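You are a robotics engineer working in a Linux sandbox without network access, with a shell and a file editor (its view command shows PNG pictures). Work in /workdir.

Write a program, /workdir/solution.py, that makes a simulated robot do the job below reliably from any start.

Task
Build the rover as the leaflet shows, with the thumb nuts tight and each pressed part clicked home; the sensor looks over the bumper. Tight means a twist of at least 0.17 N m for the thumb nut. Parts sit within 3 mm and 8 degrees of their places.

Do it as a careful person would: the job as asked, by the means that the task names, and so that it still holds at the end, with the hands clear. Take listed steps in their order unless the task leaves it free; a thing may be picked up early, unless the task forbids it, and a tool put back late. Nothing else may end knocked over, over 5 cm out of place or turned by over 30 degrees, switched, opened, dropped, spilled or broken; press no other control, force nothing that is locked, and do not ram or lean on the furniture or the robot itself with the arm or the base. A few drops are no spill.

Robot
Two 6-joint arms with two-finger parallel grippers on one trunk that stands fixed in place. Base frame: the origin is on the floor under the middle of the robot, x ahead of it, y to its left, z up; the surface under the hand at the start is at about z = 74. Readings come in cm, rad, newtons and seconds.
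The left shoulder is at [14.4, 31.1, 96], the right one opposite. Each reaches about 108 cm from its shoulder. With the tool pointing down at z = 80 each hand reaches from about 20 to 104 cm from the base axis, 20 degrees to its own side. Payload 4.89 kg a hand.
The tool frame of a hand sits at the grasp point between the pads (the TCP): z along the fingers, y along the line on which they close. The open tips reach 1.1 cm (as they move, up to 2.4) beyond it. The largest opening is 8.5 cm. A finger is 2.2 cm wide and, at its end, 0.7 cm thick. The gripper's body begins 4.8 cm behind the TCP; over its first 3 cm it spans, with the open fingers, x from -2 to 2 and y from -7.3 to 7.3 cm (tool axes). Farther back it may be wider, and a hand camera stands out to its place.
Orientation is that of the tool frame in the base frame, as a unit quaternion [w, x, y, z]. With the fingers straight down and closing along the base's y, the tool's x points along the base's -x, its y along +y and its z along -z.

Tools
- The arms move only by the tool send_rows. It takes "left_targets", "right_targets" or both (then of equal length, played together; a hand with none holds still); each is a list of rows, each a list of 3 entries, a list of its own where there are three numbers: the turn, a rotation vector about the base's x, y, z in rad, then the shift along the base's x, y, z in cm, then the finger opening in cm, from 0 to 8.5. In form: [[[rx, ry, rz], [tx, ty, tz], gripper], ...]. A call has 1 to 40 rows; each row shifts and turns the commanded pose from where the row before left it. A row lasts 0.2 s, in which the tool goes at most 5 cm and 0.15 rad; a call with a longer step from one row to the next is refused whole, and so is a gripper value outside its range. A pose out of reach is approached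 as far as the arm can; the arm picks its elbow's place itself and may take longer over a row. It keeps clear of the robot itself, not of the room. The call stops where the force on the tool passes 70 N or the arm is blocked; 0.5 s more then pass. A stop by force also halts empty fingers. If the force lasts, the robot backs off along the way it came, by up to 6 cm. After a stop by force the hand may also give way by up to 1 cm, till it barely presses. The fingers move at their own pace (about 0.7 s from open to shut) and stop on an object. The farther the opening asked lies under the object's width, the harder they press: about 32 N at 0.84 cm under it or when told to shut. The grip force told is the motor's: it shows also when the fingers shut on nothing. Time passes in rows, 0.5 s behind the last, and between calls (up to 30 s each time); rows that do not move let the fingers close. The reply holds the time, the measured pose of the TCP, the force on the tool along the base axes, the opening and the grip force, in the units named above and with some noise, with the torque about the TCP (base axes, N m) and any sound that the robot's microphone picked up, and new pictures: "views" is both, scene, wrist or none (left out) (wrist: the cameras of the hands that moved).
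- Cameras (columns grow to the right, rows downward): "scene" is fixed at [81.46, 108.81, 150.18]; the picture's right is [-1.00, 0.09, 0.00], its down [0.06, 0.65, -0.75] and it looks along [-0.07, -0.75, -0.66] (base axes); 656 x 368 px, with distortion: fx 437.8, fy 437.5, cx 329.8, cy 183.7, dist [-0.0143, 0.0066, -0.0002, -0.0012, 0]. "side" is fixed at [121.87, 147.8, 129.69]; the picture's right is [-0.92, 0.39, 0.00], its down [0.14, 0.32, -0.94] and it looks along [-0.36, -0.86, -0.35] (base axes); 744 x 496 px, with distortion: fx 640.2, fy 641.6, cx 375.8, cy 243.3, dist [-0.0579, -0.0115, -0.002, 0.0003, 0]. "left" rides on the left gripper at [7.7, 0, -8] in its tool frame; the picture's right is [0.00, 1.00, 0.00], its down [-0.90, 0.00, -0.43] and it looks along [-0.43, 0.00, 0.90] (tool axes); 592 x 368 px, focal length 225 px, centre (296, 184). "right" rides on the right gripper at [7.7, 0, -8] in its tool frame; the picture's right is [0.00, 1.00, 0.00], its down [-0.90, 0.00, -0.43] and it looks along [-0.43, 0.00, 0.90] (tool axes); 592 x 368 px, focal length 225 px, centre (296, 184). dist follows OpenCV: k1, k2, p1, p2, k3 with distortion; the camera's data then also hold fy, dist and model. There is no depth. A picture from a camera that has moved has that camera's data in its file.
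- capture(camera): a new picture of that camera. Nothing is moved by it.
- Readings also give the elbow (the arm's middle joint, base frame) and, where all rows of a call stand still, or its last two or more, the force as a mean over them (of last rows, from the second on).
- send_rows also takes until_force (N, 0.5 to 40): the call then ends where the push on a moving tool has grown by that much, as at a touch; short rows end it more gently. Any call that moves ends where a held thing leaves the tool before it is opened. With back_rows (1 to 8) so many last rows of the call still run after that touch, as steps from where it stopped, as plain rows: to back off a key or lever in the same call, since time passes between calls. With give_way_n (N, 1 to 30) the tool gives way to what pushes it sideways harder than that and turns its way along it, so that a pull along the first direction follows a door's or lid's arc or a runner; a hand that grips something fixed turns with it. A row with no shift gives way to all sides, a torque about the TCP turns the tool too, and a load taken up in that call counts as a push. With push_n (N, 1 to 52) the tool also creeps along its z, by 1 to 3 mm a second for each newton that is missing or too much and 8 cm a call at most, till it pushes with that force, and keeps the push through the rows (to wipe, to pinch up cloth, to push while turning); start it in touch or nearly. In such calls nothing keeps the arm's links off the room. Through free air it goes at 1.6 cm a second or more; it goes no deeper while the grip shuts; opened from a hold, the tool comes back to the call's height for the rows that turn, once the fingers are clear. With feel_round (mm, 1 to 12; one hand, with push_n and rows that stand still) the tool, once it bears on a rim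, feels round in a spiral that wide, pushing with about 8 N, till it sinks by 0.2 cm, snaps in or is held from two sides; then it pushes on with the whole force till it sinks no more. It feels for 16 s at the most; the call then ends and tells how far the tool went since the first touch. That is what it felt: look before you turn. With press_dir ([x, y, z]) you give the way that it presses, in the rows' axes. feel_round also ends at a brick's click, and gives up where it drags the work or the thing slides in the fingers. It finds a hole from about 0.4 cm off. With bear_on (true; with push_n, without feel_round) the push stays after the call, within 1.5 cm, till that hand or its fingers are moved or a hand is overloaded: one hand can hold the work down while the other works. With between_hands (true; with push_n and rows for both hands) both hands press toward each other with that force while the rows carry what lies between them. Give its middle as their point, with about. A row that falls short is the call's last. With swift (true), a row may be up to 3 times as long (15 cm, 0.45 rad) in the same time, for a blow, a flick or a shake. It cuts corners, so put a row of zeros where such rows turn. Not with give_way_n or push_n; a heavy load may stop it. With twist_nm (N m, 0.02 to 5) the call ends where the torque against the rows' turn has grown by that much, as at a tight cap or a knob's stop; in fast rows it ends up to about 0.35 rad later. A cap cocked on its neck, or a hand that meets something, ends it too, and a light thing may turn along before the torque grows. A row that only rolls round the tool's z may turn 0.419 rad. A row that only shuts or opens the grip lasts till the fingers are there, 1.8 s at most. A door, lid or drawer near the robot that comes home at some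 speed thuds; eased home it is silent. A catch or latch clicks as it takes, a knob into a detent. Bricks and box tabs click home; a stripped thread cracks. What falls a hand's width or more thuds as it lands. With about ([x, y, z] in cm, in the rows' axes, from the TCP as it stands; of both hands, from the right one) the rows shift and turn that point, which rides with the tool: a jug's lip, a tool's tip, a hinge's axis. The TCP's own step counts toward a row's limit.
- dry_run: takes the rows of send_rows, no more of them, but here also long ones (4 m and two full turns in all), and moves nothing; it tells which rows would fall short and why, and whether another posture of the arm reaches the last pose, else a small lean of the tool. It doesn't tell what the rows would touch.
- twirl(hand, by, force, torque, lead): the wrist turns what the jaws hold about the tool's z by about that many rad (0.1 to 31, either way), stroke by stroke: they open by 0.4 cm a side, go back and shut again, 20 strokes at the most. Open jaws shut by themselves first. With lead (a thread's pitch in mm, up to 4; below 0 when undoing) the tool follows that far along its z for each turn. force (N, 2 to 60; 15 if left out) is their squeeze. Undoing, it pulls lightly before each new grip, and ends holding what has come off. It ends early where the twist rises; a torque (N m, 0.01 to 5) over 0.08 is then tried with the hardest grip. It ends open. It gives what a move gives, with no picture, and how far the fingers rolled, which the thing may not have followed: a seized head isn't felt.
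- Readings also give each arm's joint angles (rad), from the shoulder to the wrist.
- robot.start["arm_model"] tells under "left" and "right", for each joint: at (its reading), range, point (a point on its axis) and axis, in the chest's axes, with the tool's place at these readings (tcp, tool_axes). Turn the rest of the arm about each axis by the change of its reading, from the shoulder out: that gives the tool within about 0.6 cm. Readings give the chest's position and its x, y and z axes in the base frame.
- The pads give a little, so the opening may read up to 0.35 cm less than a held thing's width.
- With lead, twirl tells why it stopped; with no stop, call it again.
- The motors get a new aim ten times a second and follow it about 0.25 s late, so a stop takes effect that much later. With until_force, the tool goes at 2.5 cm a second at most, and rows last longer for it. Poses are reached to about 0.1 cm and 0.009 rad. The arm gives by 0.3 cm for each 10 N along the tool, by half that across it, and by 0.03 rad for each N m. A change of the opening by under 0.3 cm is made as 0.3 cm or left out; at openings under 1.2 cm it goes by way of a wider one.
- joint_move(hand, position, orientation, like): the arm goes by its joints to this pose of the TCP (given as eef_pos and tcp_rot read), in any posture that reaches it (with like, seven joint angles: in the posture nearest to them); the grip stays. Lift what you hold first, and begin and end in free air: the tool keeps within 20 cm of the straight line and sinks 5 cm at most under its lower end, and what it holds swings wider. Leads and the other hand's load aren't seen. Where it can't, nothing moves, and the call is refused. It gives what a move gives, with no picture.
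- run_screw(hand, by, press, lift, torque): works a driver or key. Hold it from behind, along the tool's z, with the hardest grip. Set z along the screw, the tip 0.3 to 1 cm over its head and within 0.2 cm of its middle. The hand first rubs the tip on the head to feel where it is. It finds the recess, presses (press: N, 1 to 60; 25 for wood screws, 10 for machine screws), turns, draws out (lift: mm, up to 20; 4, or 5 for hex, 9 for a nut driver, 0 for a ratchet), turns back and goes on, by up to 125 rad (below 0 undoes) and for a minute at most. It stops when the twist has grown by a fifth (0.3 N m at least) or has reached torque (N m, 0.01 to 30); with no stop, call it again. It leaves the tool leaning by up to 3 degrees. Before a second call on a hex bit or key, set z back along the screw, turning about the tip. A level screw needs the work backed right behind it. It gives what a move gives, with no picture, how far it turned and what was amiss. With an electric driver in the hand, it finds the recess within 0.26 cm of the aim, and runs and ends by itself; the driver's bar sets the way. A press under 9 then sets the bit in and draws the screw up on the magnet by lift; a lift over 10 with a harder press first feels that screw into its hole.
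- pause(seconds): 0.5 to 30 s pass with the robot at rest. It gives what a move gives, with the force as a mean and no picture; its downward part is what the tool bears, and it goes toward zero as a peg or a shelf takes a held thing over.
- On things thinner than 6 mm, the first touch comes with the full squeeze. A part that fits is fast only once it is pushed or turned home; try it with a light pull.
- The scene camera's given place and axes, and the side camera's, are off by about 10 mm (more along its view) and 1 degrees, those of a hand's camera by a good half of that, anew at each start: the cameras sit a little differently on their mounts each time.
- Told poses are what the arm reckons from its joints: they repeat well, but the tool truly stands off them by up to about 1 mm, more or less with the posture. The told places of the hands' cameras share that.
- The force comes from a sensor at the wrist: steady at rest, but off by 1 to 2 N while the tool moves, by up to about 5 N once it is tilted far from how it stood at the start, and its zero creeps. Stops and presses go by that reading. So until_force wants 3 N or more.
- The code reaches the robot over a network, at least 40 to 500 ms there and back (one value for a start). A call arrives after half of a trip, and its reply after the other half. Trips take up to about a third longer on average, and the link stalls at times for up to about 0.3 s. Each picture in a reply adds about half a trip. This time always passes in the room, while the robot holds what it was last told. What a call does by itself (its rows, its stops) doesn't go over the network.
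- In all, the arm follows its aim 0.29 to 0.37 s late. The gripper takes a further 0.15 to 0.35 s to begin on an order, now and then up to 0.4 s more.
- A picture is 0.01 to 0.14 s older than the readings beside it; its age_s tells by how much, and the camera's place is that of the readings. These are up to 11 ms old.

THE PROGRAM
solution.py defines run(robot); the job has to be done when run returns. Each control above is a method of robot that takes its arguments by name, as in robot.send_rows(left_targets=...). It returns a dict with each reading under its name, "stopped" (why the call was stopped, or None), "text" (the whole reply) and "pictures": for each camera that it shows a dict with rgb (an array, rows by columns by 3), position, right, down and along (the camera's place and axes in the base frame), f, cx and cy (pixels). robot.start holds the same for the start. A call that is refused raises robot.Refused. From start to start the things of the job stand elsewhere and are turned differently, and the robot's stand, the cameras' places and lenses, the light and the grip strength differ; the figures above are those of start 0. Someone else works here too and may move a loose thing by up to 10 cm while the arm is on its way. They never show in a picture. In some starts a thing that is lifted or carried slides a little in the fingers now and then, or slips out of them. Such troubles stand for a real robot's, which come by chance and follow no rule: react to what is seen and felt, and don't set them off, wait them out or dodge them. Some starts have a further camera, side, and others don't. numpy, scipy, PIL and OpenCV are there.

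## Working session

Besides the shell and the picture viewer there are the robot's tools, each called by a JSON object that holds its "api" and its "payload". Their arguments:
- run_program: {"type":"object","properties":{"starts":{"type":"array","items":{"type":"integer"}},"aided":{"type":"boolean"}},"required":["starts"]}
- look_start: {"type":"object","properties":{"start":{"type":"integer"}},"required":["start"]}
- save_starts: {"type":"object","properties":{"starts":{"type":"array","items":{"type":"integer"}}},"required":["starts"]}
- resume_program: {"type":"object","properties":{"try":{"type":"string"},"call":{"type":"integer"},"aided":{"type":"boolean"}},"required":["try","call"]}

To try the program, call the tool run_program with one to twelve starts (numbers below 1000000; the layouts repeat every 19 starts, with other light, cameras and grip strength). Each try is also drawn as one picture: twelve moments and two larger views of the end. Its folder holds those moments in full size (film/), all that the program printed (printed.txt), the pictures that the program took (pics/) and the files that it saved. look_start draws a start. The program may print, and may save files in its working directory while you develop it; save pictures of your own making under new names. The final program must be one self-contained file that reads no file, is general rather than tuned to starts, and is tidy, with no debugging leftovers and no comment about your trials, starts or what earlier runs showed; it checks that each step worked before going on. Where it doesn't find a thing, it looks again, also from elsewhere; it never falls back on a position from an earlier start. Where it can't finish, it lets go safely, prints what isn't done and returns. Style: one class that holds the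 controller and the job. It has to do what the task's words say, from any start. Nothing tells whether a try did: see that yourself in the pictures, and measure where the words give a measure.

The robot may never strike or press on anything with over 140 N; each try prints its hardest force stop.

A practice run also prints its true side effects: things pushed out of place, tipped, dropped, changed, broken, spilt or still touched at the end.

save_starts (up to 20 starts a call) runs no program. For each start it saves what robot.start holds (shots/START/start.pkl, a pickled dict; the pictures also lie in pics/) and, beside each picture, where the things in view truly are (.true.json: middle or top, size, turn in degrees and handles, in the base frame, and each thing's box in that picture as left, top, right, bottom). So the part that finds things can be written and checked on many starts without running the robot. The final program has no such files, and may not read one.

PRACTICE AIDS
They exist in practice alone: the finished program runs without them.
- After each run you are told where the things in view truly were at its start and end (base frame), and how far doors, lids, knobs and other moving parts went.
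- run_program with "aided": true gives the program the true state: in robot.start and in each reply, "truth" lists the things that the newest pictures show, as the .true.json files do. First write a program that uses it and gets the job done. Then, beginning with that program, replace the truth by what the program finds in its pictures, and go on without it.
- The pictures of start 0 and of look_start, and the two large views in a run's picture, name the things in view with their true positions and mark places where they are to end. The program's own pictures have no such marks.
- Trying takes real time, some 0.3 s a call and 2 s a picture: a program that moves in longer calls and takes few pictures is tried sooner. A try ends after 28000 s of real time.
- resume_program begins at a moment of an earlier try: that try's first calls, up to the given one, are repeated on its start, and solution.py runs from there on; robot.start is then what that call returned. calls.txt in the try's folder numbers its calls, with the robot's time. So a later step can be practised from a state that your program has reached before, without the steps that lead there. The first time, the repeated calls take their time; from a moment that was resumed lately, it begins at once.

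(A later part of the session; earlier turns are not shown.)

```bash
cd /workdir && sed -n 1,340p src/f_job.py
```

```text
# ------------------------------------------------------------------------------------ the job

def make_step(kind, base, place, entry, pressed=False):
    """A part's place on its base, and how far from there it is still free."""
    return Record(kind=kind, base=base, place=place, entry=entry, pressed=pressed, part=None, fast=False)


def leaflet_steps():
    return [
        *[make_step('motor', 'chassis', upright(3.975 * s, 0, 1.65, np.pi * (s < 0)), 1.3) for s in SIDES],
        *[make_step('clip', 'chassis', upright(4.5 * s, 0, 1.5), 1.3, True) for s in SIDES],
        *[make_step('wheel', 'chassis', upright(7.1 * s, 0, 2.85, np.pi * (s < 0)), 1.2, True) for s in SIDES[::-1]],
        make_step('bumper', 'chassis', upright(0, -7.5, 1.5), 1.2, True),
        make_step('battery', 'chassis', upright(0, 4.71, 1.5), 0.8),
        *[make_step('spacer', 'chassis', upright(x, y, 1.5), 5.45) for x, y in STUDS],
        make_step('deck', 'chassis', upright(0, DECK_Y, 5.1), 1.85),
        *[make_step('nut', 'chassis', upright(x, y, 5.5), 1.45) for x, y in STUDS],
        make_step('sensor', 'deck', upright(0, -6.5, 0.4), 0.85, True),
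        make_step('controller', 'deck', upright(0, 0.3, 0.4), 1.1, True),
        make_step('beacon', 'deck', upright(-4.2, 5.7, 0.4), 0.95, True),
        make_step('antenna', 'deck', upright(4.2, 5.7, 0.4), 0.95, True)]


KIT = {'deck': 1, 'full rack': 1, 'bumper': 1, 'battery': 1, 'controller': 1, 'sensor': 1, 'motor': 2,
       'beacon': 1, 'clip': 2, 'antenna': 1, 'nut': 3, 'spacer': 3}
# Reach and bearing of the left hand for views of the whole table, as seen from its shoulder.
OVERVIEWS = ((74, 0.0), (57, -0.5), (78, -0.3), (62, 0.25), (52, -0.85), (42, -0.3))
# Heights at which the hand may travel (0 for straight on), and the reach that it then keeps to spare.
DETOURS = ((0, 0), (85, 2), (89, 3), (95, 5), (95, 15), (105, 12), (108, 25))
THREAD_PITCH_MM, THREAD_LENGTH, TIGHT_NM, FIRST_ROLL = 0.8, 0.48, 0.23, -1.3
# How far a pose may be off, along and about the axes.
STEADY = np.array([0.03, 0.03, 0, 0, 0, 0.003])
IN_PLACE = np.array([0.2, 0.2, 0.2, 0.03, 0.03, 0.03])
HELD_FIRMLY = np.array([0.1, 0.05, 0.02, 0.003, 0.003, 0.01])
HELD_LOOSELY = np.array([0.04, 0.05, 0.5, 0.01, 0.04, 0.01])
ATTEMPTS = 5


class RoverBuilder:
    """Moves the arms, keeps track of the things on the table, and works through the leaflet.

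    Whatever goes wrong raises a RuntimeError, upon which the step in hand is tried again.
    """

    def __init__(self, robot):
        self.robot = robot
        self.readings = dict(robot.start)
        self.aim = {hand: self.tool(hand) for hand in SHOULDERS}
        self.opening = {hand: min(self.gap(hand), 8.5) for hand in SHOULDERS}
        self.mount = np.eye(4)
        self.things = []
        self.rover = []
        self.overviews = []
        self.blocked = []
        self.held = None
        self.steps = leaflet_steps()
        self.step = self.steps[0]

    # -------------------------------------------------------------------------------- moving

    def call(self, control, **arguments):
        try:
            reply = getattr(self.robot, control)(**arguments)
        except self.robot.Refused as refusal:
            raise RuntimeError(f'the robot refused a call: {refusal}') from refusal
        self.readings.update(reply)
        if 'snap' in str(reply.get('heard')) and self.step.pressed:
            self.step.fast = True
        return reply

    def tool(self, hand='left'):
        w, x, y, z = self.readings[f'{hand}_tcp_rot']
        return frame(self.readings[f'{hand}_eef_pos'], Rotation.from_quat([x, y, z, w]).as_rotvec())

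    def gap(self, hand='left'):
        return self.readings[f'{hand}_finger_gap']

    def move(self, goal, hand='left', stride=4.5, **options):
        """Go straight to the goal; gives the reason if the arm stopped on the way."""
        poses = [self.aim[hand]] + route(hand, self.aim[hand], goal, stride)
        rows = [[turn_of(b @ inverse(a)).tolist(), (b - a)[:3, 3].tolist(), float(self.opening[hand])]
                for a, b in zip(poses, poses[1:])]
        for first in range(0, len(rows), 40):
            stopped = self.call('send_rows', **{f'{hand}_targets': rows[first:first + 40]}, **options)['stopped']
            if stopped:
                break
        self.aim[hand] = self.tool(hand) if stopped else goal
        self.check_load()
        return stopped

    def go(self, goal, hand='left', stride=4.5, **options):
        """A move that has to get through."""
        stopped = self.move(goal, hand, stride, **options)
        if stopped:
            raise RuntimeError(f'the {hand} hand was stopped: {stopped}')
        if distance(self.tool(hand), goal) > 0.15:
            self.aim[hand] = self.tool(hand)

    def check_load(self):
        if self.held and self.gap() < self.held.width - 0.6:
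            part, self.held = self.held, None
            part.pose, part.lost = self.tool() @ part.in_hand, True
            raise RuntimeError(f'the {part.kind} slipped out of the fingers')

    def push(self, force, rows=5, **options):
        """Press along the fingers for a moment; a push of 1 N takes the load off again."""
        still = [[[0, 0, 0], [0, 0, 0], float(self.opening['left'])]] * rows
        self.call('send_rows', left_targets=still, push_n=force, **options)
        self.aim['left'] = self.tool()
        self.check_load()

    def set_fingers(self, opening):
        self.opening['left'] = opening
        self.move(self.aim['left'])

    def obstacles(self, *but):
        return cloud_of([thing for thing in self.things if not thing.lost and not among(thing, (self.held, *but))])

    def room(self, tool, cloud, enough=1.2):
        """The room that the left hand and its load would have at this pose."""
        room = clearance('left', tool, max(self.gap(), self.opening['left']), cloud, enough)
        if self.held:
            load = placed(self.held, tool @ self.held.in_hand)
            room = min(room, room_around(load, cloud, enough), above_table(load))
        return room

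    def way_to(self, goal):
        """Corners of a free way to the goal, or None; only near its ends may it be as narrow as they are."""
        start, cloud = self.aim['left'], self.obstacles()
        ends = [(end, self.room(end, cloud)) for end in (start, goal)]

        def free(pose):
            least = min(1.2, *(room + 0.2 * max(distance(pose, end) - 4, 0) for end, room in ends)) - 0.1
            return reachable('left', pose, 0.1) and self.room(pose, cloud) > least

        for height, spare in DETOURS[2:] if any(thing.lost for thing in self.things) else DETOURS:
            corners = [drawn_in('left', shifted(end, max(height - end[2, 3], 0) * Z), spare)
                       for end in (start, goal) if height] + [goal]
            if all(free(pose) for a, b in zip([start] + corners, corners) for pose in route('left', a, b, 1.5)):
                return corners
        return None

    def travel(self, goal):
        """Go to the goal by a free way, more gently with a part in hand."""
        corners = self.way_to(goal)
        if corners is None:
            raise RuntimeError('the hand has no free way')
        for corner in corners:
            if not np.allclose(corner, self.aim['left'], atol=0.01):
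                self.go(corner, stride=2.5 if self.held else 4.5)

    # -------------------------------------------------------------------------------- looking

    def look(self):
        """A view from where the hand is; loose things that are gone from it are noted as lost."""
        picture = self.call('capture', camera='left')['pictures']['left']
        view = make_view(picture, self.mount, self.gap())
        if self.held:
            self.held.pose = view.tool @ self.held.in_hand
        for thing in vanished(view, self.things):
            thing.lost |= not (thing.trusted or among(thing, self.rover + [self.step.part]))
        return view

    def look_at(self, point, away, turn=0.0, lean=0.0):
        """A view of the point from the first free place near the wanted one, or None."""
        cloud = self.obstacles()
        changes = product((0, 4, 10, 16), (0, 0.3, 0.6, 0.8), (0, -0.4, 0.4, -turn / 2, -turn))
        for farther, more, aside in sorted(changes, key=lambda change: np.abs(change) @ [0.3, 2, 1.5]):
            tool = vantage(point, away + farther, outward('left', point) + turn + aside, lean + more)
            if reachable('left', tool) and self.room(tool, cloud, enough=2.5) > 2 and self.way_to(tool):
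                self.travel(tool)
                return self.look()
        return None

    def look_around(self, point, away, sides):
        """Views of the point from as many as possible of the sides, each a turn and a lean."""
        return list(filter(None, [self.look_at(point, away, *side) for side in sides]))

    def overview(self, reach, bearing):
        self.travel(shifted(pointing(bearing - 0.4), SHOULDERS['left'] + reach * along(bearing) + 11 * Z))
        return self.look()

    def all_of(self, kind):
        return [thing for thing in self.things if thing.kind == kind]

    def others(self, thing):
        return [other for other in self.things if other is not thing and not other.lost]

    def calibrate(self, views, blurs):
        """Fit the place of the camera on the hand together with all things known."""
        fit(self.things, views, self.things, ON_TABLE, blurs, calibrate=True)
        self.mount = inverse(views[0].told) @ views[0].pose

    def take_stock(self, kind, count, views):
        """Find so many things of a kind; while in doubt, look closer at the candidates, and then farther afield."""
        inspected = []
        while True:
            found = [thing for thing in find(kind, views, self.things) if thing.likeness > FAINT][:count + 1]
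            weakest, rival = ([thing.likeness for thing in found] + [0] * (count + 1))[count - 1:count + 1]
            doubtful = [centre_of(thing) for thing in found if thing.likeness < max(LIKELY, rival + 0.15) and self.rover
                        and all(np.linalg.norm(centre_of(thing) - place) > 4 for place in inspected)]
            if weakest > max(LIKELY, rival + 0.15):
                break
            if doubtful:
                inspected.append(doubtful[0])
                views += self.look_around(doubtful[0], 23, [(0, 0)])
            elif len(self.overviews) < len(OVERVIEWS) and weakest < rival + 0.3:
                self.overviews.append(self.overview(*OVERVIEWS[len(self.overviews)]))
                views.append(self.overviews[-1])
            elif weakest > POSSIBLE:
                break
            else:
                raise RuntimeError(f'no {kind} was found')
        self.things += found[:count]

    def survey(self):
        """Park the right hand, and find everything on the table."""
        self.go(shifted(pointing(0.0), SHOULDERS['right'] + [36, 2, 12]), 'right')
        self.set_fingers(8.5)
        self.overviews = [self.overview(*place) for place in OVERVIEWS[:2]]
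        views = list(self.overviews)
        self.take_stock('chassis', 1, views)
        self.rover = self.things[:1]
        centre = apply(self.rover[0].pose, 1.5 * Z)
        self.things.append(find_leaflet(views, self.things, centre))
        views += self.look_around(centre, 21, ((-1.6, 0.2), (-0.2, -0.15), (0.3, 0.5), (1.8, 0.2)))
        self.calibrate(views, (10, 6, 3, 2))
        for kind, count in KIT.items():
            self.take_stock(kind, count, views)
            if kind == 'bumper':
                self.calibrate(views, (4, 2, 1))
        rack = self.all_of('full rack')[0]
        rack.kind, rack.shape = 'rack', SHAPES['rack']
        self.things += [make_thing('wheel', rack.pose @ frame(slot)) for slot in RACK_SLOTS]
        views += self.look_around(centre_of(rack), 22, ((-0.7, 0.3), (0.5, 0.3)))
        for wheel in self.all_of('wheel'):
            self.face_cap(wheel, views[-2:])
        self.calibrate(views, (3, 2, 1, 0.8))
        self.things.append(make_thing('riser', shifted(self.all_of('deck')[0].pose, -DECK_RISER * Z)))
        self.overviews = [against(view, self.things) for view in self.overviews]

    def face_cap(self, wheel, views):
        """Settle which way round a wheel stands."""
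        ways = spun(wheel, (0, np.pi))
        fit(ways, views, self.others(wheel), ON_TABLE)
        masks = [covered(view, [view.fingers]) for view in views]
        wheel.pose = max(ways, key=lambda way: rate(way, views, masks)).pose

    def shows(self, part, view):
        """Whether the view shows the part about where it should be; if so, its pose is refined."""
        trial = placed(part, part.pose)
        turns = YAW_PERIODS[part.kind] > 0 or not stands(part)
        fit([trial], [view], self.others(part), ON_TABLE * [1, 1, 1, 1, 1, turns], (5, 2.5, 1.2, 0.8))
        if trial.support > SEEN:
            part.pose = trial.pose
        return trial.support > SEEN

    def places_to_search(self, part):
        """Where a lost part was last, and then wherever a view of the table shows a stray patch of its colour."""
        searched = [centre_of(part) * [1, 1, 0] + (TABLE_HEIGHT + 1) * Z]
        yield searched[0]
        for where in OVERVIEWS:
            view = against(self.overview(*where), self.others(part))
            hidden = view.tints[BLUE] > 128
            for place in colour_patches(view, hidden, *SIGNS[part.kind]):
                if (all(np.linalg.norm(place - other) > 12 for other in searched)
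                        and on_table(view, view.depth == 0, place, part.shape.radius + 1)):
                    searched.append(place)
                    yield place

    def search(self, part):
        """The best find of a lost part: seen from above at the likely places, and then closely from all round."""
        best = None
        for place in self.places_to_search(part):
            found = None
            for away, sides in ((25, ((-1.3, 0), (0, 0), (1.3, 0))), (18, ((2, 0.35), (0, 0.35), (-2, 0.35)))):
                views = self.look_around(place, away, sides)
                found = find_stray(part.kind, views, self.others(part), place) if len(views) > 1 else found
                if not found:
                    break
                place = centre_of(found)
            if found and found.likeness > (best.likeness if best else POSSIBLE):
                best = found
                if best.likeness > LIKELY:
                    break
        return best

    def find_lost(self):
        """Search for each part that isn't where it was."""
        for part in [thing for thing in self.things if thing.lost]:
            found = self.search(part)
            if found is None:
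                raise RuntimeError(f'the {part.kind} was not found again')
            part.pose, part.lost, part.trusted = found.pose, False, distance(found.pose, part.pose) < 0.3

    def track_rover(self, view, freedom=STEADY, search=False):
        """Refit the rover, as far as it is built, as one body; False if the view doesn't show it."""
        body = joined(self.rover)
        others = [thing for thing in self.things if not among(thing, self.rover) and not thing.lost]
        if search:
            hidden = covered(view, others + [view.fingers])
            body = best_match([view], [hidden], spun(body, np.arange(36) * TURN / 36), square(12, 25))
        fit([body], [view], others, freedom, (3, 1.5, 0.8) if freedom is STEADY else (8, 4, 2, 1, 0.8))
        if body.support < SEEN:
            return False
        change = body.pose @ inverse(self.rover[0].pose)
        for part in self.rover:
            part.pose = change @ part.pose
        return True

    def locate_rover(self):
        """Take a good look at the rover, which may have shifted."""
        for turn in (0, 1.2, -1.2):
            view = self.look_at(apply(self.rover[0].pose, 3 * Z), 25, turn)
            if view and (self.track_rover(view, ON_TABLE) or self.track_rover(view, ON_TABLE, search=True)):
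                return
        raise RuntimeError('the rover was not found again')

    def measure_load(self, view):
        """Refit the held part in the fingers; it counts as having slid only if that fits clearly better."""
        part = self.held
        firm, *slid = (placed(part, shifted(part.pose, -way * Z)) for way in (0, 0, 0.4, 0.8))
        fit([firm], [view], self.others(part), HELD_FIRMLY, (1.5, 0.8), axes=view.tool)
        fit(slid, [view], self.others(part), HELD_LOOSELY, (3, 1.5, 0.8), axes=view.tool)
        firm.support += 0.1 * (distance(firm.pose, part.pose) < 0.15)
        part.pose = max([firm] + slid, key=lambda trial: trial.support).pose
        part.in_hand = inverse(view.tool) @ part.pose

    def sits(self, step, allowed=0.3):
        """Whether the part is seen in its place, give or take so much."""
        for turn in (None, 0.8, -0.8):
            view = self.look() if turn is None else self.look_at(self.target(step)[:3, 3], 20, turn)
            if view and self.track_rover(view, ON_TABLE):
                trial = placed(step.part, self.target(step))
                freedom = IN_PLACE * [1, 1, 1, 1, 1, YAW_PERIODS[step.kind] > 0]
                fit([trial], [view], self.others(step.part), freedom)
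                off = inverse(self.target(step)) @ trial.pose
                if trial.support > SEEN and distance(off, np.eye(4)) < allowed and np.linalg.norm(turn_of(off)) < 0.1:
                    step.part.pose, step.part.lost = trial.pose if step.kind == 'deck' else self.target(step), False
                    return True
```

```bash
cd /workdir && sed -n 340,680p src/f_job.py
```

```text
                    return True
        return False

    # -------------------------------------------------------------------------------- handling

    def pick(self, part, grip):
        """Take the part up by this grip; False if it or another thing has turned out to be elsewhere."""
        planned = part.pose
        self.opening['left'] = grip.opening
        self.travel(backed(planned @ grip.pose, 4.5))
        part.lost = not self.shows(part, self.look())
        off = inverse(planned) @ part.pose
        if (any(thing.lost for thing in self.things) or distance(off, np.eye(4)) > 0.6
                or np.linalg.norm(turn_of(off)) > 0.15):
            return False
        tool = part.pose @ grip.pose
        self.go(backed(tool, 3.5))
        part.lost = True
        self.go(tool, stride=0.5, until_force=8)
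        self.set_fingers(max(grip.width - 1.2, 0))
        if abs(self.gap() - grip.width + 0.1) > 0.4:
            raise RuntimeError(f'the fingers missed the {part.kind}')
        self.held, part.grip, part.width, part.lost = part, grip, self.gap(), False
        part.in_hand = inverse(self.tool()) @ part.pose
        part.in_hand[1, 3] = inverse(grip.pose)[1, 3]
        lift = 6 if part.kind != 'deck' and above_table(part) > 1.2 else 3
        self.go(shifted(tool, lift * Z), stride=1.0)
        return True

    def let_go(self):
        """Open the fingers a little and draw back."""
        part, self.held = self.held, None
        part.pose = self.tool() @ part.in_hand
        self.set_fingers(part.grip.release)
        self.go(backed(self.tool(), 4.5), stride=1.5)

    def over_table(self, points, margin):
        """Whether the first views showed table top under the points and this far around them."""
        around = (points * [1, 1, 0] + TABLE_HEIGHT * Z)[..., None, :] + square(margin, 4)
        table = np.zeros(around.shape[:-1], bool)
        for view in self.overviews:
            pixels = project(view, around)
            table |= within(view, pixels, 0) & (tint(view, BLUE, pixels) > 0.5)
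        return table.mean(-1) > 0.9

    def free_places(self, part):
        """Spots of bare table for the part that the upright hand reaches, the handiest first."""
        spots = SHOULDERS['left'] * [1, 1, 0] + TABLE_HEIGHT * Z + square(86, 58)
        reach = np.linalg.norm(spots[:, :2] - SHOULDERS['left'][:2], axis=1)
        cloud = np.vstack([self.obstacles(), *self.blocked])
        spots = [spot for spot in spots[(reach > 45) & (reach < 86) & self.over_table(spots, 6)]
                 if np.linalg.norm((cloud - spot)[:, :2], axis=1).min() > 5]
        ends = np.array([centre_of(part), centre_of(self.rover[0])])
        return sorted(spots, key=lambda spot: np.linalg.norm(ends - spot, axis=1).sum())

    def landing_pose(self, spot, yaw):
        """The tool pose at which the held part, as upright as may be, or a finger meets the table."""
        part = self.held
        tool = pointing(yaw) @ frame(turn=landing(part.kind, part.in_hand, part.grip.width)[1])
        tool = shifted(tool, spot - centre_of(placed(part, tool @ part.in_hand)))
        gripper = Record(shape=gripper_shape(part.grip.width), pose=tool)
        return shifted(tool, -min(above_table(placed(part, tool @ part.in_hand)), above_table(gripper)) * Z)

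    def set_down(self, target=None):
        """Put the held part on the table, where a grip from straight above can take it to the target."""
        part, cloud = self.held, self.obstacles()
        part.in_hand = righted(part.kind, part.in_hand, -Z) if part.kind == 'wheel' else part.in_hand
        self.measure_load(self.look())
        for spot in self.free_places(part)[:40]:
            costs = {yaw: grip_cost(shifted(self.landing_pose(spot, yaw), 0.6 * Z), part.grip.release, cloud, 0.5)
                     for yaw in np.arange(12) * TURN / 12}
            for yaw in sorted((yaw for yaw in costs if costs[yaw] < np.inf), key=costs.get):
                tool = self.landing_pose(spot, yaw)
                rest = placed(part, righted(part.kind, tool @ part.in_hand, Z))
                handy = target is None or not stands(rest) or seating_grips(rest, target, cloud)
                if handy and room_around(rest, cloud, 2) > 1.5 and self.way_to(shifted(tool, 5 * Z)):
                    self.travel(shifted(tool, 5 * Z))
                    self.measure_load(self.look())
                    tool = self.landing_pose(spot, yaw)
                    self.blocked.append(spot)
                    self.go(shifted(tool, 0.8 * Z), stride=0.5, until_force=8)
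                    self.blocked.pop()
                    self.move(shifted(tool, -0.2 * Z), stride=0.1, until_force=3.5)
                    self.let_go()
                    part.pose = righted(part.kind, part.pose, Z)
                    part.lost = part.pose[2, 2] < 0.9
                    part.pose = grounded(placed(part, levelled(part)))
                    return
        raise RuntimeError(f'there is no room to set the {part.kind} down')

    def drag(self, part):
        """Slide a part into the open with the finger tips on its top; False if there is no way to."""
        cloud = self.obstacles(part)
        tool = touching(summit(part), cloud)
        shift = None if tool is None else drag_for(part, tool, cloud, lambda point: self.over_table(point, 3))
        if shift is None:
            return False
        self.opening['left'] = 0
        self.travel(backed(tool, 3))
        part.lost = True
        self.go(shifted(tool, 0.7 * Z), stride=1.0, until_force=5)
        self.move(shifted(tool, -0.6 * Z), stride=0.25, until_force=4)
        self.move(shifted(self.aim['left'], shift), stride=0.3, push_n=5, press_dir=[0, 0, -1])
        self.aim['left'] = self.tool()
        self.go(shifted(self.tool(), 4 * Z), stride=1.5)
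        part.pose = shifted(part.pose, shift)
        return True

    def fetch(self, step):
        """Get the part into the hand, gripped so that it can go to its place."""
        part, target = step.part, self.target(step)
        for _ in range(10):
            self.find_lost()
            cloud = self.obstacles(part)
            grips = seating_grips(part, target, cloud)
            grip = grips[0] if grips else carrying_grip(part, cloud)
            if grip is None and self.drag(part):
                continue
            grip = grip or carrying_grip(part, cloud, play=0.5, least=0.02)
            if grip is None:
                part.lost = True
                raise RuntimeError(f'the {part.kind} is out of reach')
            if self.pick(part, grip):
                if grips:
                    part.in_hand = part.in_hand @ grip.pose @ inverse(grips[1].pose)
                    return
                self.set_down(target)
        raise RuntimeError(f'the {part.kind} could not be taken up')

    # -------------------------------------------------------------------------------- assembling

    def target(self, step):
        return self.all_of(step.base)[0].pose @ step.place

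    def line_up(self, step, offset, hover=0.0):
        """Hold the part exactly at this offset from its place; gives the tool pose for the place."""
        part, located = self.held, False
        for _ in range(4):
            above = shifted(self.target(step) @ inverse(part.in_hand), offset + hover * Z)
            if distance(above, self.aim['left']) > 1:
                self.travel(shifted(above, 1.5 * Z))
            self.go(above, stride=0.5)
            view = self.look()
            self.measure_load(view)
            if not self.track_rover(view) and not located:
                self.locate_rover()
                located = True
                continue
            tool = self.target(step) @ inverse(part.in_hand)
            if distance(shifted(tool, offset + hover * Z), above) < 0.3:
                self.go(shifted(tool, offset), stride=0.5)
                return tool
        raise RuntimeError(f'the {part.kind} could not be lined up')

    def sink_to(self, height):
        """Lower the hand till it bears; tells how far above this height that was."""
        self.move(shifted(self.aim['left'], (height - 0.4 - self.tool()[2, 3]) * Z), stride=0.2, until_force=5)
        return self.tool()[2, 3] - height

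    def lower_into_place(self, step):
        """Lower the held part into its place, feeling for the way if it catches; one that sticks is left there."""
        for slack in (0.35, 0.55, 0.65):
            seat = self.line_up(step, (step.entry + 0.5) * Z)[2, 3]
            height = seat + THREAD_LENGTH * (step.kind == 'nut')
            short = self.sink_to(height)
            for force, options in ((7, {}), (10, {'feel_round': 4})):
                if short > slack:
                    self.push(force, **options)
                    self.push(1, rows=2)
                    short = self.sink_to(height)
            if short <= slack:
                return
            lift = seat + step.entry + 0.5 - self.tool()[2, 3]
            if self.move(shifted(self.aim['left'], lift * Z), stride=0.25, until_force=5):
                self.sink_to(height)
                return
        raise RuntimeError(f'the {step.kind} would not go into its place')

    def slide_onto_shaft(self, step):
        """Slide the held wheel along its motor's shaft till it bears."""
        for _ in range(3):
            out = self.target(step)[:3, 0]
            tool = self.line_up(step, (step.entry + 0.5) * out, hover=4.0)
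            self.move(shifted(tool, -0.15 * out), stride=0.1, until_force=8)
            if (self.tool() - tool)[:3, 3] @ out < 0.4:
                return
            self.go(shifted(tool, (step.entry + 0.5) * out), stride=0.3)
            self.go(shifted(self.aim['left'], 4 * Z), stride=1.0)
        raise RuntimeError('the wheel would not go onto its shaft')

    def press(self, step, forces):
        """Press harder and harder till the part clicks or the fingers slide."""
        height = self.tool()[2, 3]
        for force in forces:
            if not step.fast and height - self.tool()[2, 3] < 0.25:
                self.push(force)
        self.push(1)

    def press_home(self, step):
        """Press on the part with shut fingers; on the controller, behind its buttons."""
        top = apply(self.target(step), [0, 0.4 * (step.kind == 'controller'), step.part.shape.corners[-1, 2]])
        cloud = self.obstacles(step.part)
        tool = min((shifted(pointing(yaw), top + finger_tip(0) * Z) for yaw in np.arange(12) * TURN / 12),
                   key=lambda tool: grip_cost(tool, 0, cloud, 0.1))
        self.travel(shifted(tool, 3 * Z))
        self.set_fingers(0)
        self.move(shifted(tool, -0.5 * Z), stride=0.25, until_force=5)
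        self.press(step, (30, 45))
        self.go(shifted(tool, 3 * Z), stride=1.5)

    def squeeze_home(self, step):
        """Squeeze the wheel against the back of its motor: one finger on its cap, the other between the motors."""
        back = self.target(step) @ frame((0.35 - abs(step.place[0, 3]), 0, 0.6))
        cloud = self.obstacles(step.part, *self.rover)
        tool = min((back @ frame((8.1 / 2, 0, finger_tip(7.4))) @ pointing(s * TURN / 4) for s in SIDES),
                   key=lambda tool: grip_cost(tool, 8.1, cloud, 0.1))
        self.opening['left'] = 8.1
        self.travel(shifted(tool, 2 * Z))
        if not self.move(tool, stride=0.2, until_force=5):
            self.set_fingers(5.5)
            self.set_fingers(8.1)
        self.go(shifted(tool, 4 * Z), stride=1.5)

    def screw_down(self, step):
        """Run the nut down its thread and tighten it."""
        faces, nut = PINCHES['nut'][0], shifted(self.target(step), THREAD_LENGTH * Z)
        grip = min((grip for base in faces.frames for grip in grips_of(faces, base, faces.seating)),
                   key=lambda grip: abs(posture('left', nut @ grip.pose).roll - FIRST_ROLL))
        tool = nut @ grip.pose
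        self.opening['left'] = grip.opening
        self.travel(shifted(tool, 2 * Z))
        for _ in range(6):
            self.go(tool, stride=0.4)
            stopped = self.call('twirl', hand='left', by=31, lead=THREAD_PITCH_MM, torque=0.07)['stopped']
            self.aim['left'] = self.tool()
            if self.gap() < grip.width - 0.6:
                raise RuntimeError('the nut came off its stud')
            if stopped and self.tighten(grip):
                step.fast = True
                break
            tool = shifted(tool, self.tool()[:3, 3] - tool[:3, 3])
        self.go(backed(self.tool(), 4.5), stride=1.5)

    def twist(self):
        return -float(np.dot(self.readings['left_wrist_torque'], self.tool()[:3, 2]))

    def tighten(self, grip):
        """Turn the nut on in small steps, bearing down on it a little; tells whether it came tight."""
        twists = [self.twist()]
        self.set_fingers(0)
        self.push(5, rows=3)
        while twists[-1] - twists[0] < TIGHT_NM and (len(twists) < 5 or twists[-1] > twists[-5] + 0.03):
            self.move(self.aim['left'] @ frame(turn=0.08 * Z))
            twists.append(self.twist())
        self.push(1, rows=2)
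        self.set_fingers(grip.opening)
        return max(twists) - twists[0] > TIGHT_NM - 0.03

    def put_in(self, step):
        """Bring the part to its place and let go of it there."""
        self.fetch(step)
        if step.kind == 'wheel':
            self.slide_onto_shaft(step)
        else:
            self.lower_into_place(step)
            if step.pressed:
                self.press(step, (20, 30, 38))
        self.let_go()

    def install(self, step, again):
        """Take one step of the leaflet, or what is left of it, and check the result."""
        slack = {'nut': THREAD_LENGTH + 0.3, 'wheel': 0.45}.get(step.kind, 0.3)
        nearby = again and distance(step.part.pose, self.target(step)) < 12
        if not step.fast and not (nearby and self.sits(step, slack)):
            step.part.lost |= again
            self.put_in(step)
            if not step.fast and not self.sits(step, slack):
                raise RuntimeError(f'the {step.kind} does not sit in its place')
        if step.pressed or step.kind == 'nut':
            if not step.fast:
                {'wheel': self.squeeze_home, 'nut': self.screw_down}.get(step.kind, self.press_home)(step)
            if not step.fast:
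                raise RuntimeError(f'the {step.kind} did not come fast')
            if not self.sits(step):
                raise RuntimeError(f'the {step.kind} is fast, but not seen in its place')

    def get_clear(self):
        """Draw the hand back, and put down whatever it holds."""
        self.aim['left'] = self.tool()
        if not self.held:
            self.set_fingers(min(self.gap() + 0.6, 8.5))
        self.move(backed(self.tool(), 5), stride=1.0, until_force=15)
        if self.held:
            self.set_down()
        self.set_fingers(8.5)

    def carry_out(self, step):
        """Do a step, recovering from setbacks."""
        self.step = step
        loose = [part for part in self.all_of(step.kind) if not among(part, self.rover)]
        step.part = min(loose, key=lambda part: np.linalg.norm(part.pose[:3, 3] - SHOULDERS['left']))
        for attempt in range(ATTEMPTS):
            try:
                if attempt:
                    self.get_clear()
                    self.locate_rover()
                self.install(step, again=attempt > 0)
                self.rover.append(step.part)
                return
            except RuntimeError as setback:
                print(f'Setback: {setback}.')
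        raise RuntimeError(f'the {step.kind} could not be fitted')

    def withdraw(self):
        """Leave the hand empty, open and well away from the table."""
        try:
            self.get_clear()
        except RuntimeError:
            if self.held:
                self.move(shifted(self.aim['left'], -20 * Z), stride=0.5, until_force=5)
                self.let_go()
        self.go(drawn_in('left', shifted(self.aim['left'], (105 - self.aim['left'][2, 3]) * Z), 25))

    def build(self):
        try:
            self.survey()
            while self.steps:
                self.carry_out(self.steps[0])
                self.steps.pop(0)
            print('The rover is built.')
        except RuntimeError as trouble:
            print(f'Stopped, as {trouble}. Not done: {", ".join(step.kind for step in self.steps)}.')
        try:
            self.withdraw()
        except RuntimeError as trouble:
            print(f'The hand could not be withdrawn: {trouble}.')


def run(robot):
    RoverBuilder(robot).build()
```

```bash
cd /workdir && cat dev/hooks.py && ls runs/028_start17 | head -30 && grep -n "^#7[0-9] \|^#6[5-9] " runs/028_start17/log.txt | cut -c1-220 | head -20
```

```text
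# ================================================================ development hooks
import pickle as _pk, time as _time, os as _os, traceback as _tb, glob as _glob
np.set_printoptions(precision=2, suppress=True, linewidth=200)
_W = {}; _T0 = _time.time(); _LOG = open('log.txt', 'a'); _N = {'call': 0, 'snap': 0}
def log(*a):
    print(*a, file=_LOG, flush=True)
def _p(T): return f'{T[:3,3]} r{np.degrees(turn_of(T)).round(1)}'
_B = RoverBuilder
_SKIP = {'stopped', 'text', 't', 'pictures', 'truth', 'taken', 'chest position', 'chest axes'}
_call0 = _B.call
def _call(self, control, **k):
    w0 = _time.time(); r = _call0(self, control, **k); _N['call'] += 1; _W[control] = _W.get(control, 0) + _time.time() - w0
    if control == 'capture':
        cam = k['camera']; p = dict(r['pictures'][cam]); p['truth'] = r.get('truth')
        p.update(mount=self.mount, gap=self.gap(), things=[(t.kind, t.pose) for t in self.things], held=None if not self.held else ([t is self.held for t in self.things].index(True), self.held.in_hand))
        p['jpg'] = cv2.imencode('.png', p.pop('rgb'))[1]
        _pk.dump(p, open(f"s{_N['call']:04d}.pkl", 'wb')); log(f"  #{_N['call']} look")
    else:
        h = 'right' if 'right_targets' in k or k.get('hand') == 'right' else 'left'
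        extra = {a: b for a, b in r.items() if a not in _SKIP and not a.startswith(('left_', 'right_')) and 'joints allow' not in a}
        extra = {a[-22:]: b for a, b in extra.items() if not a.startswith('stopped in')}
        opts = {a: b for a, b in k.items() if not a.endswith('targets')}
        rows = k.get(h + '_targets', [])
        log(f"  #{_N['call']} t{r.get('t')} {control[:5]} {h[0]} n{len(rows)} {np.sum([x[1] for x in rows],0) if rows else ''} {opts or ''} -> {r[h+'_eef_pos']} F{np.array(r[h+'_contact_force']).round(1)} M{np.array(r[h+'_wrist_torque'])} g{r[h+'_finger_gap']}/{r[h+'_grip_force']}", extra or '', 'STOP ' + r['stopped'][29:90] if r['stopped'] else '')
    return r
_B.call = _call
def _wrap(name, before=None, after=None):
    f = getattr(_B, name, None)
    if f is None: return
    def g(self, *a, **k):
        m = before(self, *a, **k) if before else None
        r = f(self, *a, **k)
        if after: after(self, m, r, *a, **k)
        return r
    setattr(_B, name, g)
def _moved(self, m, r, goal, hand='left', *a, **k):
    T = self.tool(hand); e = T[:3, 3] - goal[:3, 3]
    log(f'      err {e} {turn_of(T @ inverse(goal)).round(3).tolist()}')
if VERBOSE: _wrap('move', None, _moved)
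_FIT = {}
_fit0 = fit
def fit(things, *a, **k):
    before = things[0].pose; _fit0(things, *a, **k); _FIT.update(sup=things[0].support, d=inverse(before) @ things[0].pose)
def _f(): return f"sup{_FIT['sup']:.2f} d {_p(_FIT['d'])}"
_wrap('shows', None, lambda s, m, r, t, *a, **k: log(f' shows {t.kind} {r} {_f()}'))
_KIND = {'gear motor':'motor','rover battery':'battery','spacer':'spacer','rover deck':'deck','motor clip':'clip','rover wheel':'wheel','bumper':'bumper','thumb nut':'nut'}
def _true(s, t):
    c = [np.array(x['centre']) for x in s.readings.get('truth') or [] if _KIND.get(x['name'], x['name'].split()[-1].replace('aerial', 'antenna')) == t.kind]
    return f"true{min((x - centre_of(t) for x in c), key=np.linalg.norm) @ s.tool()[:3, :3]}" if c else ''
_wrap('measure_load', lambda s, *a: s.held.in_hand, lambda s, m, r, *a: log(f' load {s.held.kind} d {(s.held.in_hand - m)[:3,3]} r{np.degrees(turn_of(s.held.in_hand @ inverse(m))).round(1)}', _true(s, s.held), 'SLID' if distance(s.held.in_hand, m) > .2 else ''))
_wrap('sink_to', None, lambda s, m, r, h: log(f' sink {s.held.kind} {s.tool()[2,3] - h:.2f}'))
_wrap('track_rover', None, lambda s, m, r, *a, **k: log(f' track {r} {_f()}', k or ''))
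_TW = []
_wrap('twist', None, lambda s, m, r: _TW.append(r))
_wrap('tighten', lambda s, *a: _TW.clear(), lambda s, m, r, *a: log(f' TIGHTEN {r} {np.array(_TW) - _TW[0]} grip{s.readings["left_grip_force"]}'))
_print = print
def print(*a, **k):
    _print(*a, **k)
    if 'file' not in k: log(' PRINT', *a)
_wrap('pick', lambda s, p, g: log(f' pick {p.kind} at {p.pose[:3,3]} up{p.pose[2,2]:.2f} w{g.width} lean{np.degrees(lean_of(p.pose @ g.pose)):.0f} spare{posture("left", p.pose @ g.pose).spare:.1f} roll{posture("left", p.pose @ g.pose).roll:.1f}'))
_wrap('find_lost', lambda s: [log(f' LOST {t.kind} {t.pose[:3,3]}') for t in s.things if t.lost])
_fs0 = find_stray
def find_stray(kind, views, known, near):
    r = _fs0(kind, views, known, near); log(f' STRAY {kind} near {near} views{len(views)}', r and f'{centre_of(r)} up{r.pose[2,2]:.2f} low{above_table(r):.2f} like{r.likeness:.2f}'); return r
_wrap('sits', None, lambda s, m, r, st, *a: log(f' SITS {st.kind} {r} {_f()} fast {st.fast}'))
_wrap('press_home', lambda s, *a: log(' FINGERTIPS'))
def _tr(s, t):
    c = [x for x in s.readings.get('truth') or [] if _KIND.get(x['name']) == t.kind]
    x = min(c, key=lambda x: np.linalg.norm(x['centre'] - centre_of(t)), default=None)
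    return f"TRUE {x['centre']} tilt {x.get('tilt')}" if x else ''
_wrap('search', None, lambda s, m, r, t: log(f' FOUND {t.kind}', r and f'{centre_of(r)} up{r.pose[2,:3]} like{r.likeness:.2f}', _tr(s, r or t)))
_wrap('drag', lambda s, t: log(f' DRAG {t.kind} {centre_of(t)}'), lambda s, m, r, t: log(f' DRAGGED to {centre_of(t)}'))
_wrap('set_down', lambda s, *a: s.held, lambda s, t, r, *a: log(f' SETDOWN {t.kind} {centre_of(t)} lost {t.lost} lean {np.degrees(lean_of(s.tool())):.0f}'))
def _surveyed(s, *a):
    log('mount', _p(s.mount))
    for t in s.things: log(f'   {t.kind} {t.pose[:3,3]} {np.degrees(heading(t.pose[:3,0])):.0f} like{getattr(t,"likeness",0):.2f} sup{getattr(t,"support",0):.2f}')
_wrap('survey', None, _surveyed)
def _save(s, tag):
    d = {k: v for k, v in vars(s).items() if k not in ('robot', 'readings', 'survey')}
    d['overviews'] = [Record(**{k: v for k, v in vars(o).items() if k not in ('rgb', 'opponent', 'depth')}) for o in d['overviews']]
    _pk.dump((d, _N['call']), open(f'state_{tag}.pkl', 'wb')); log(f"== {tag} after call {_N['call']} cpu {_time.process_time():.0f} wall {_time.time() - _T0:.0f}")
_wrap('carry_out', lambda s, st: _save(s, f'{19 - len(s.steps):02d}_{st.kind}'))
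_wrap('build', None, lambda s, m, r: _save(s, 'end'))
def restore(robot, path):
    b = _B(robot); d, n = _pk.load(open(_glob.glob('/workdir/runs/' + path)[0], 'rb')); _N['call'] = n
    steps = b.steps; vars(b).update(d); b.steps = steps[-len(d['steps']):]
    for t in b.things: t.shape = SHAPES[t.kind]
    b.survey = lambda: None
    return b
calls.txt
film
film.png
log.txt
pics
printed.txt
s0004.pkl
s0006.pkl
s0008.pkl
s0010.pkl
s0012.pkl
s0014.pkl
s0016.pkl
s0018.pkl
s0020.pkl
s0022.pkl
s0024.pkl
s0029.pkl
s0031.pkl
s0037.pkl
s0046.pkl
s0054.pkl
s0058.pkl
s0063.pkl
s0065.pkl
s0071.pkl
s0082.pkl
s0084.pkl
s0086.pkl
s0088.pkl
```

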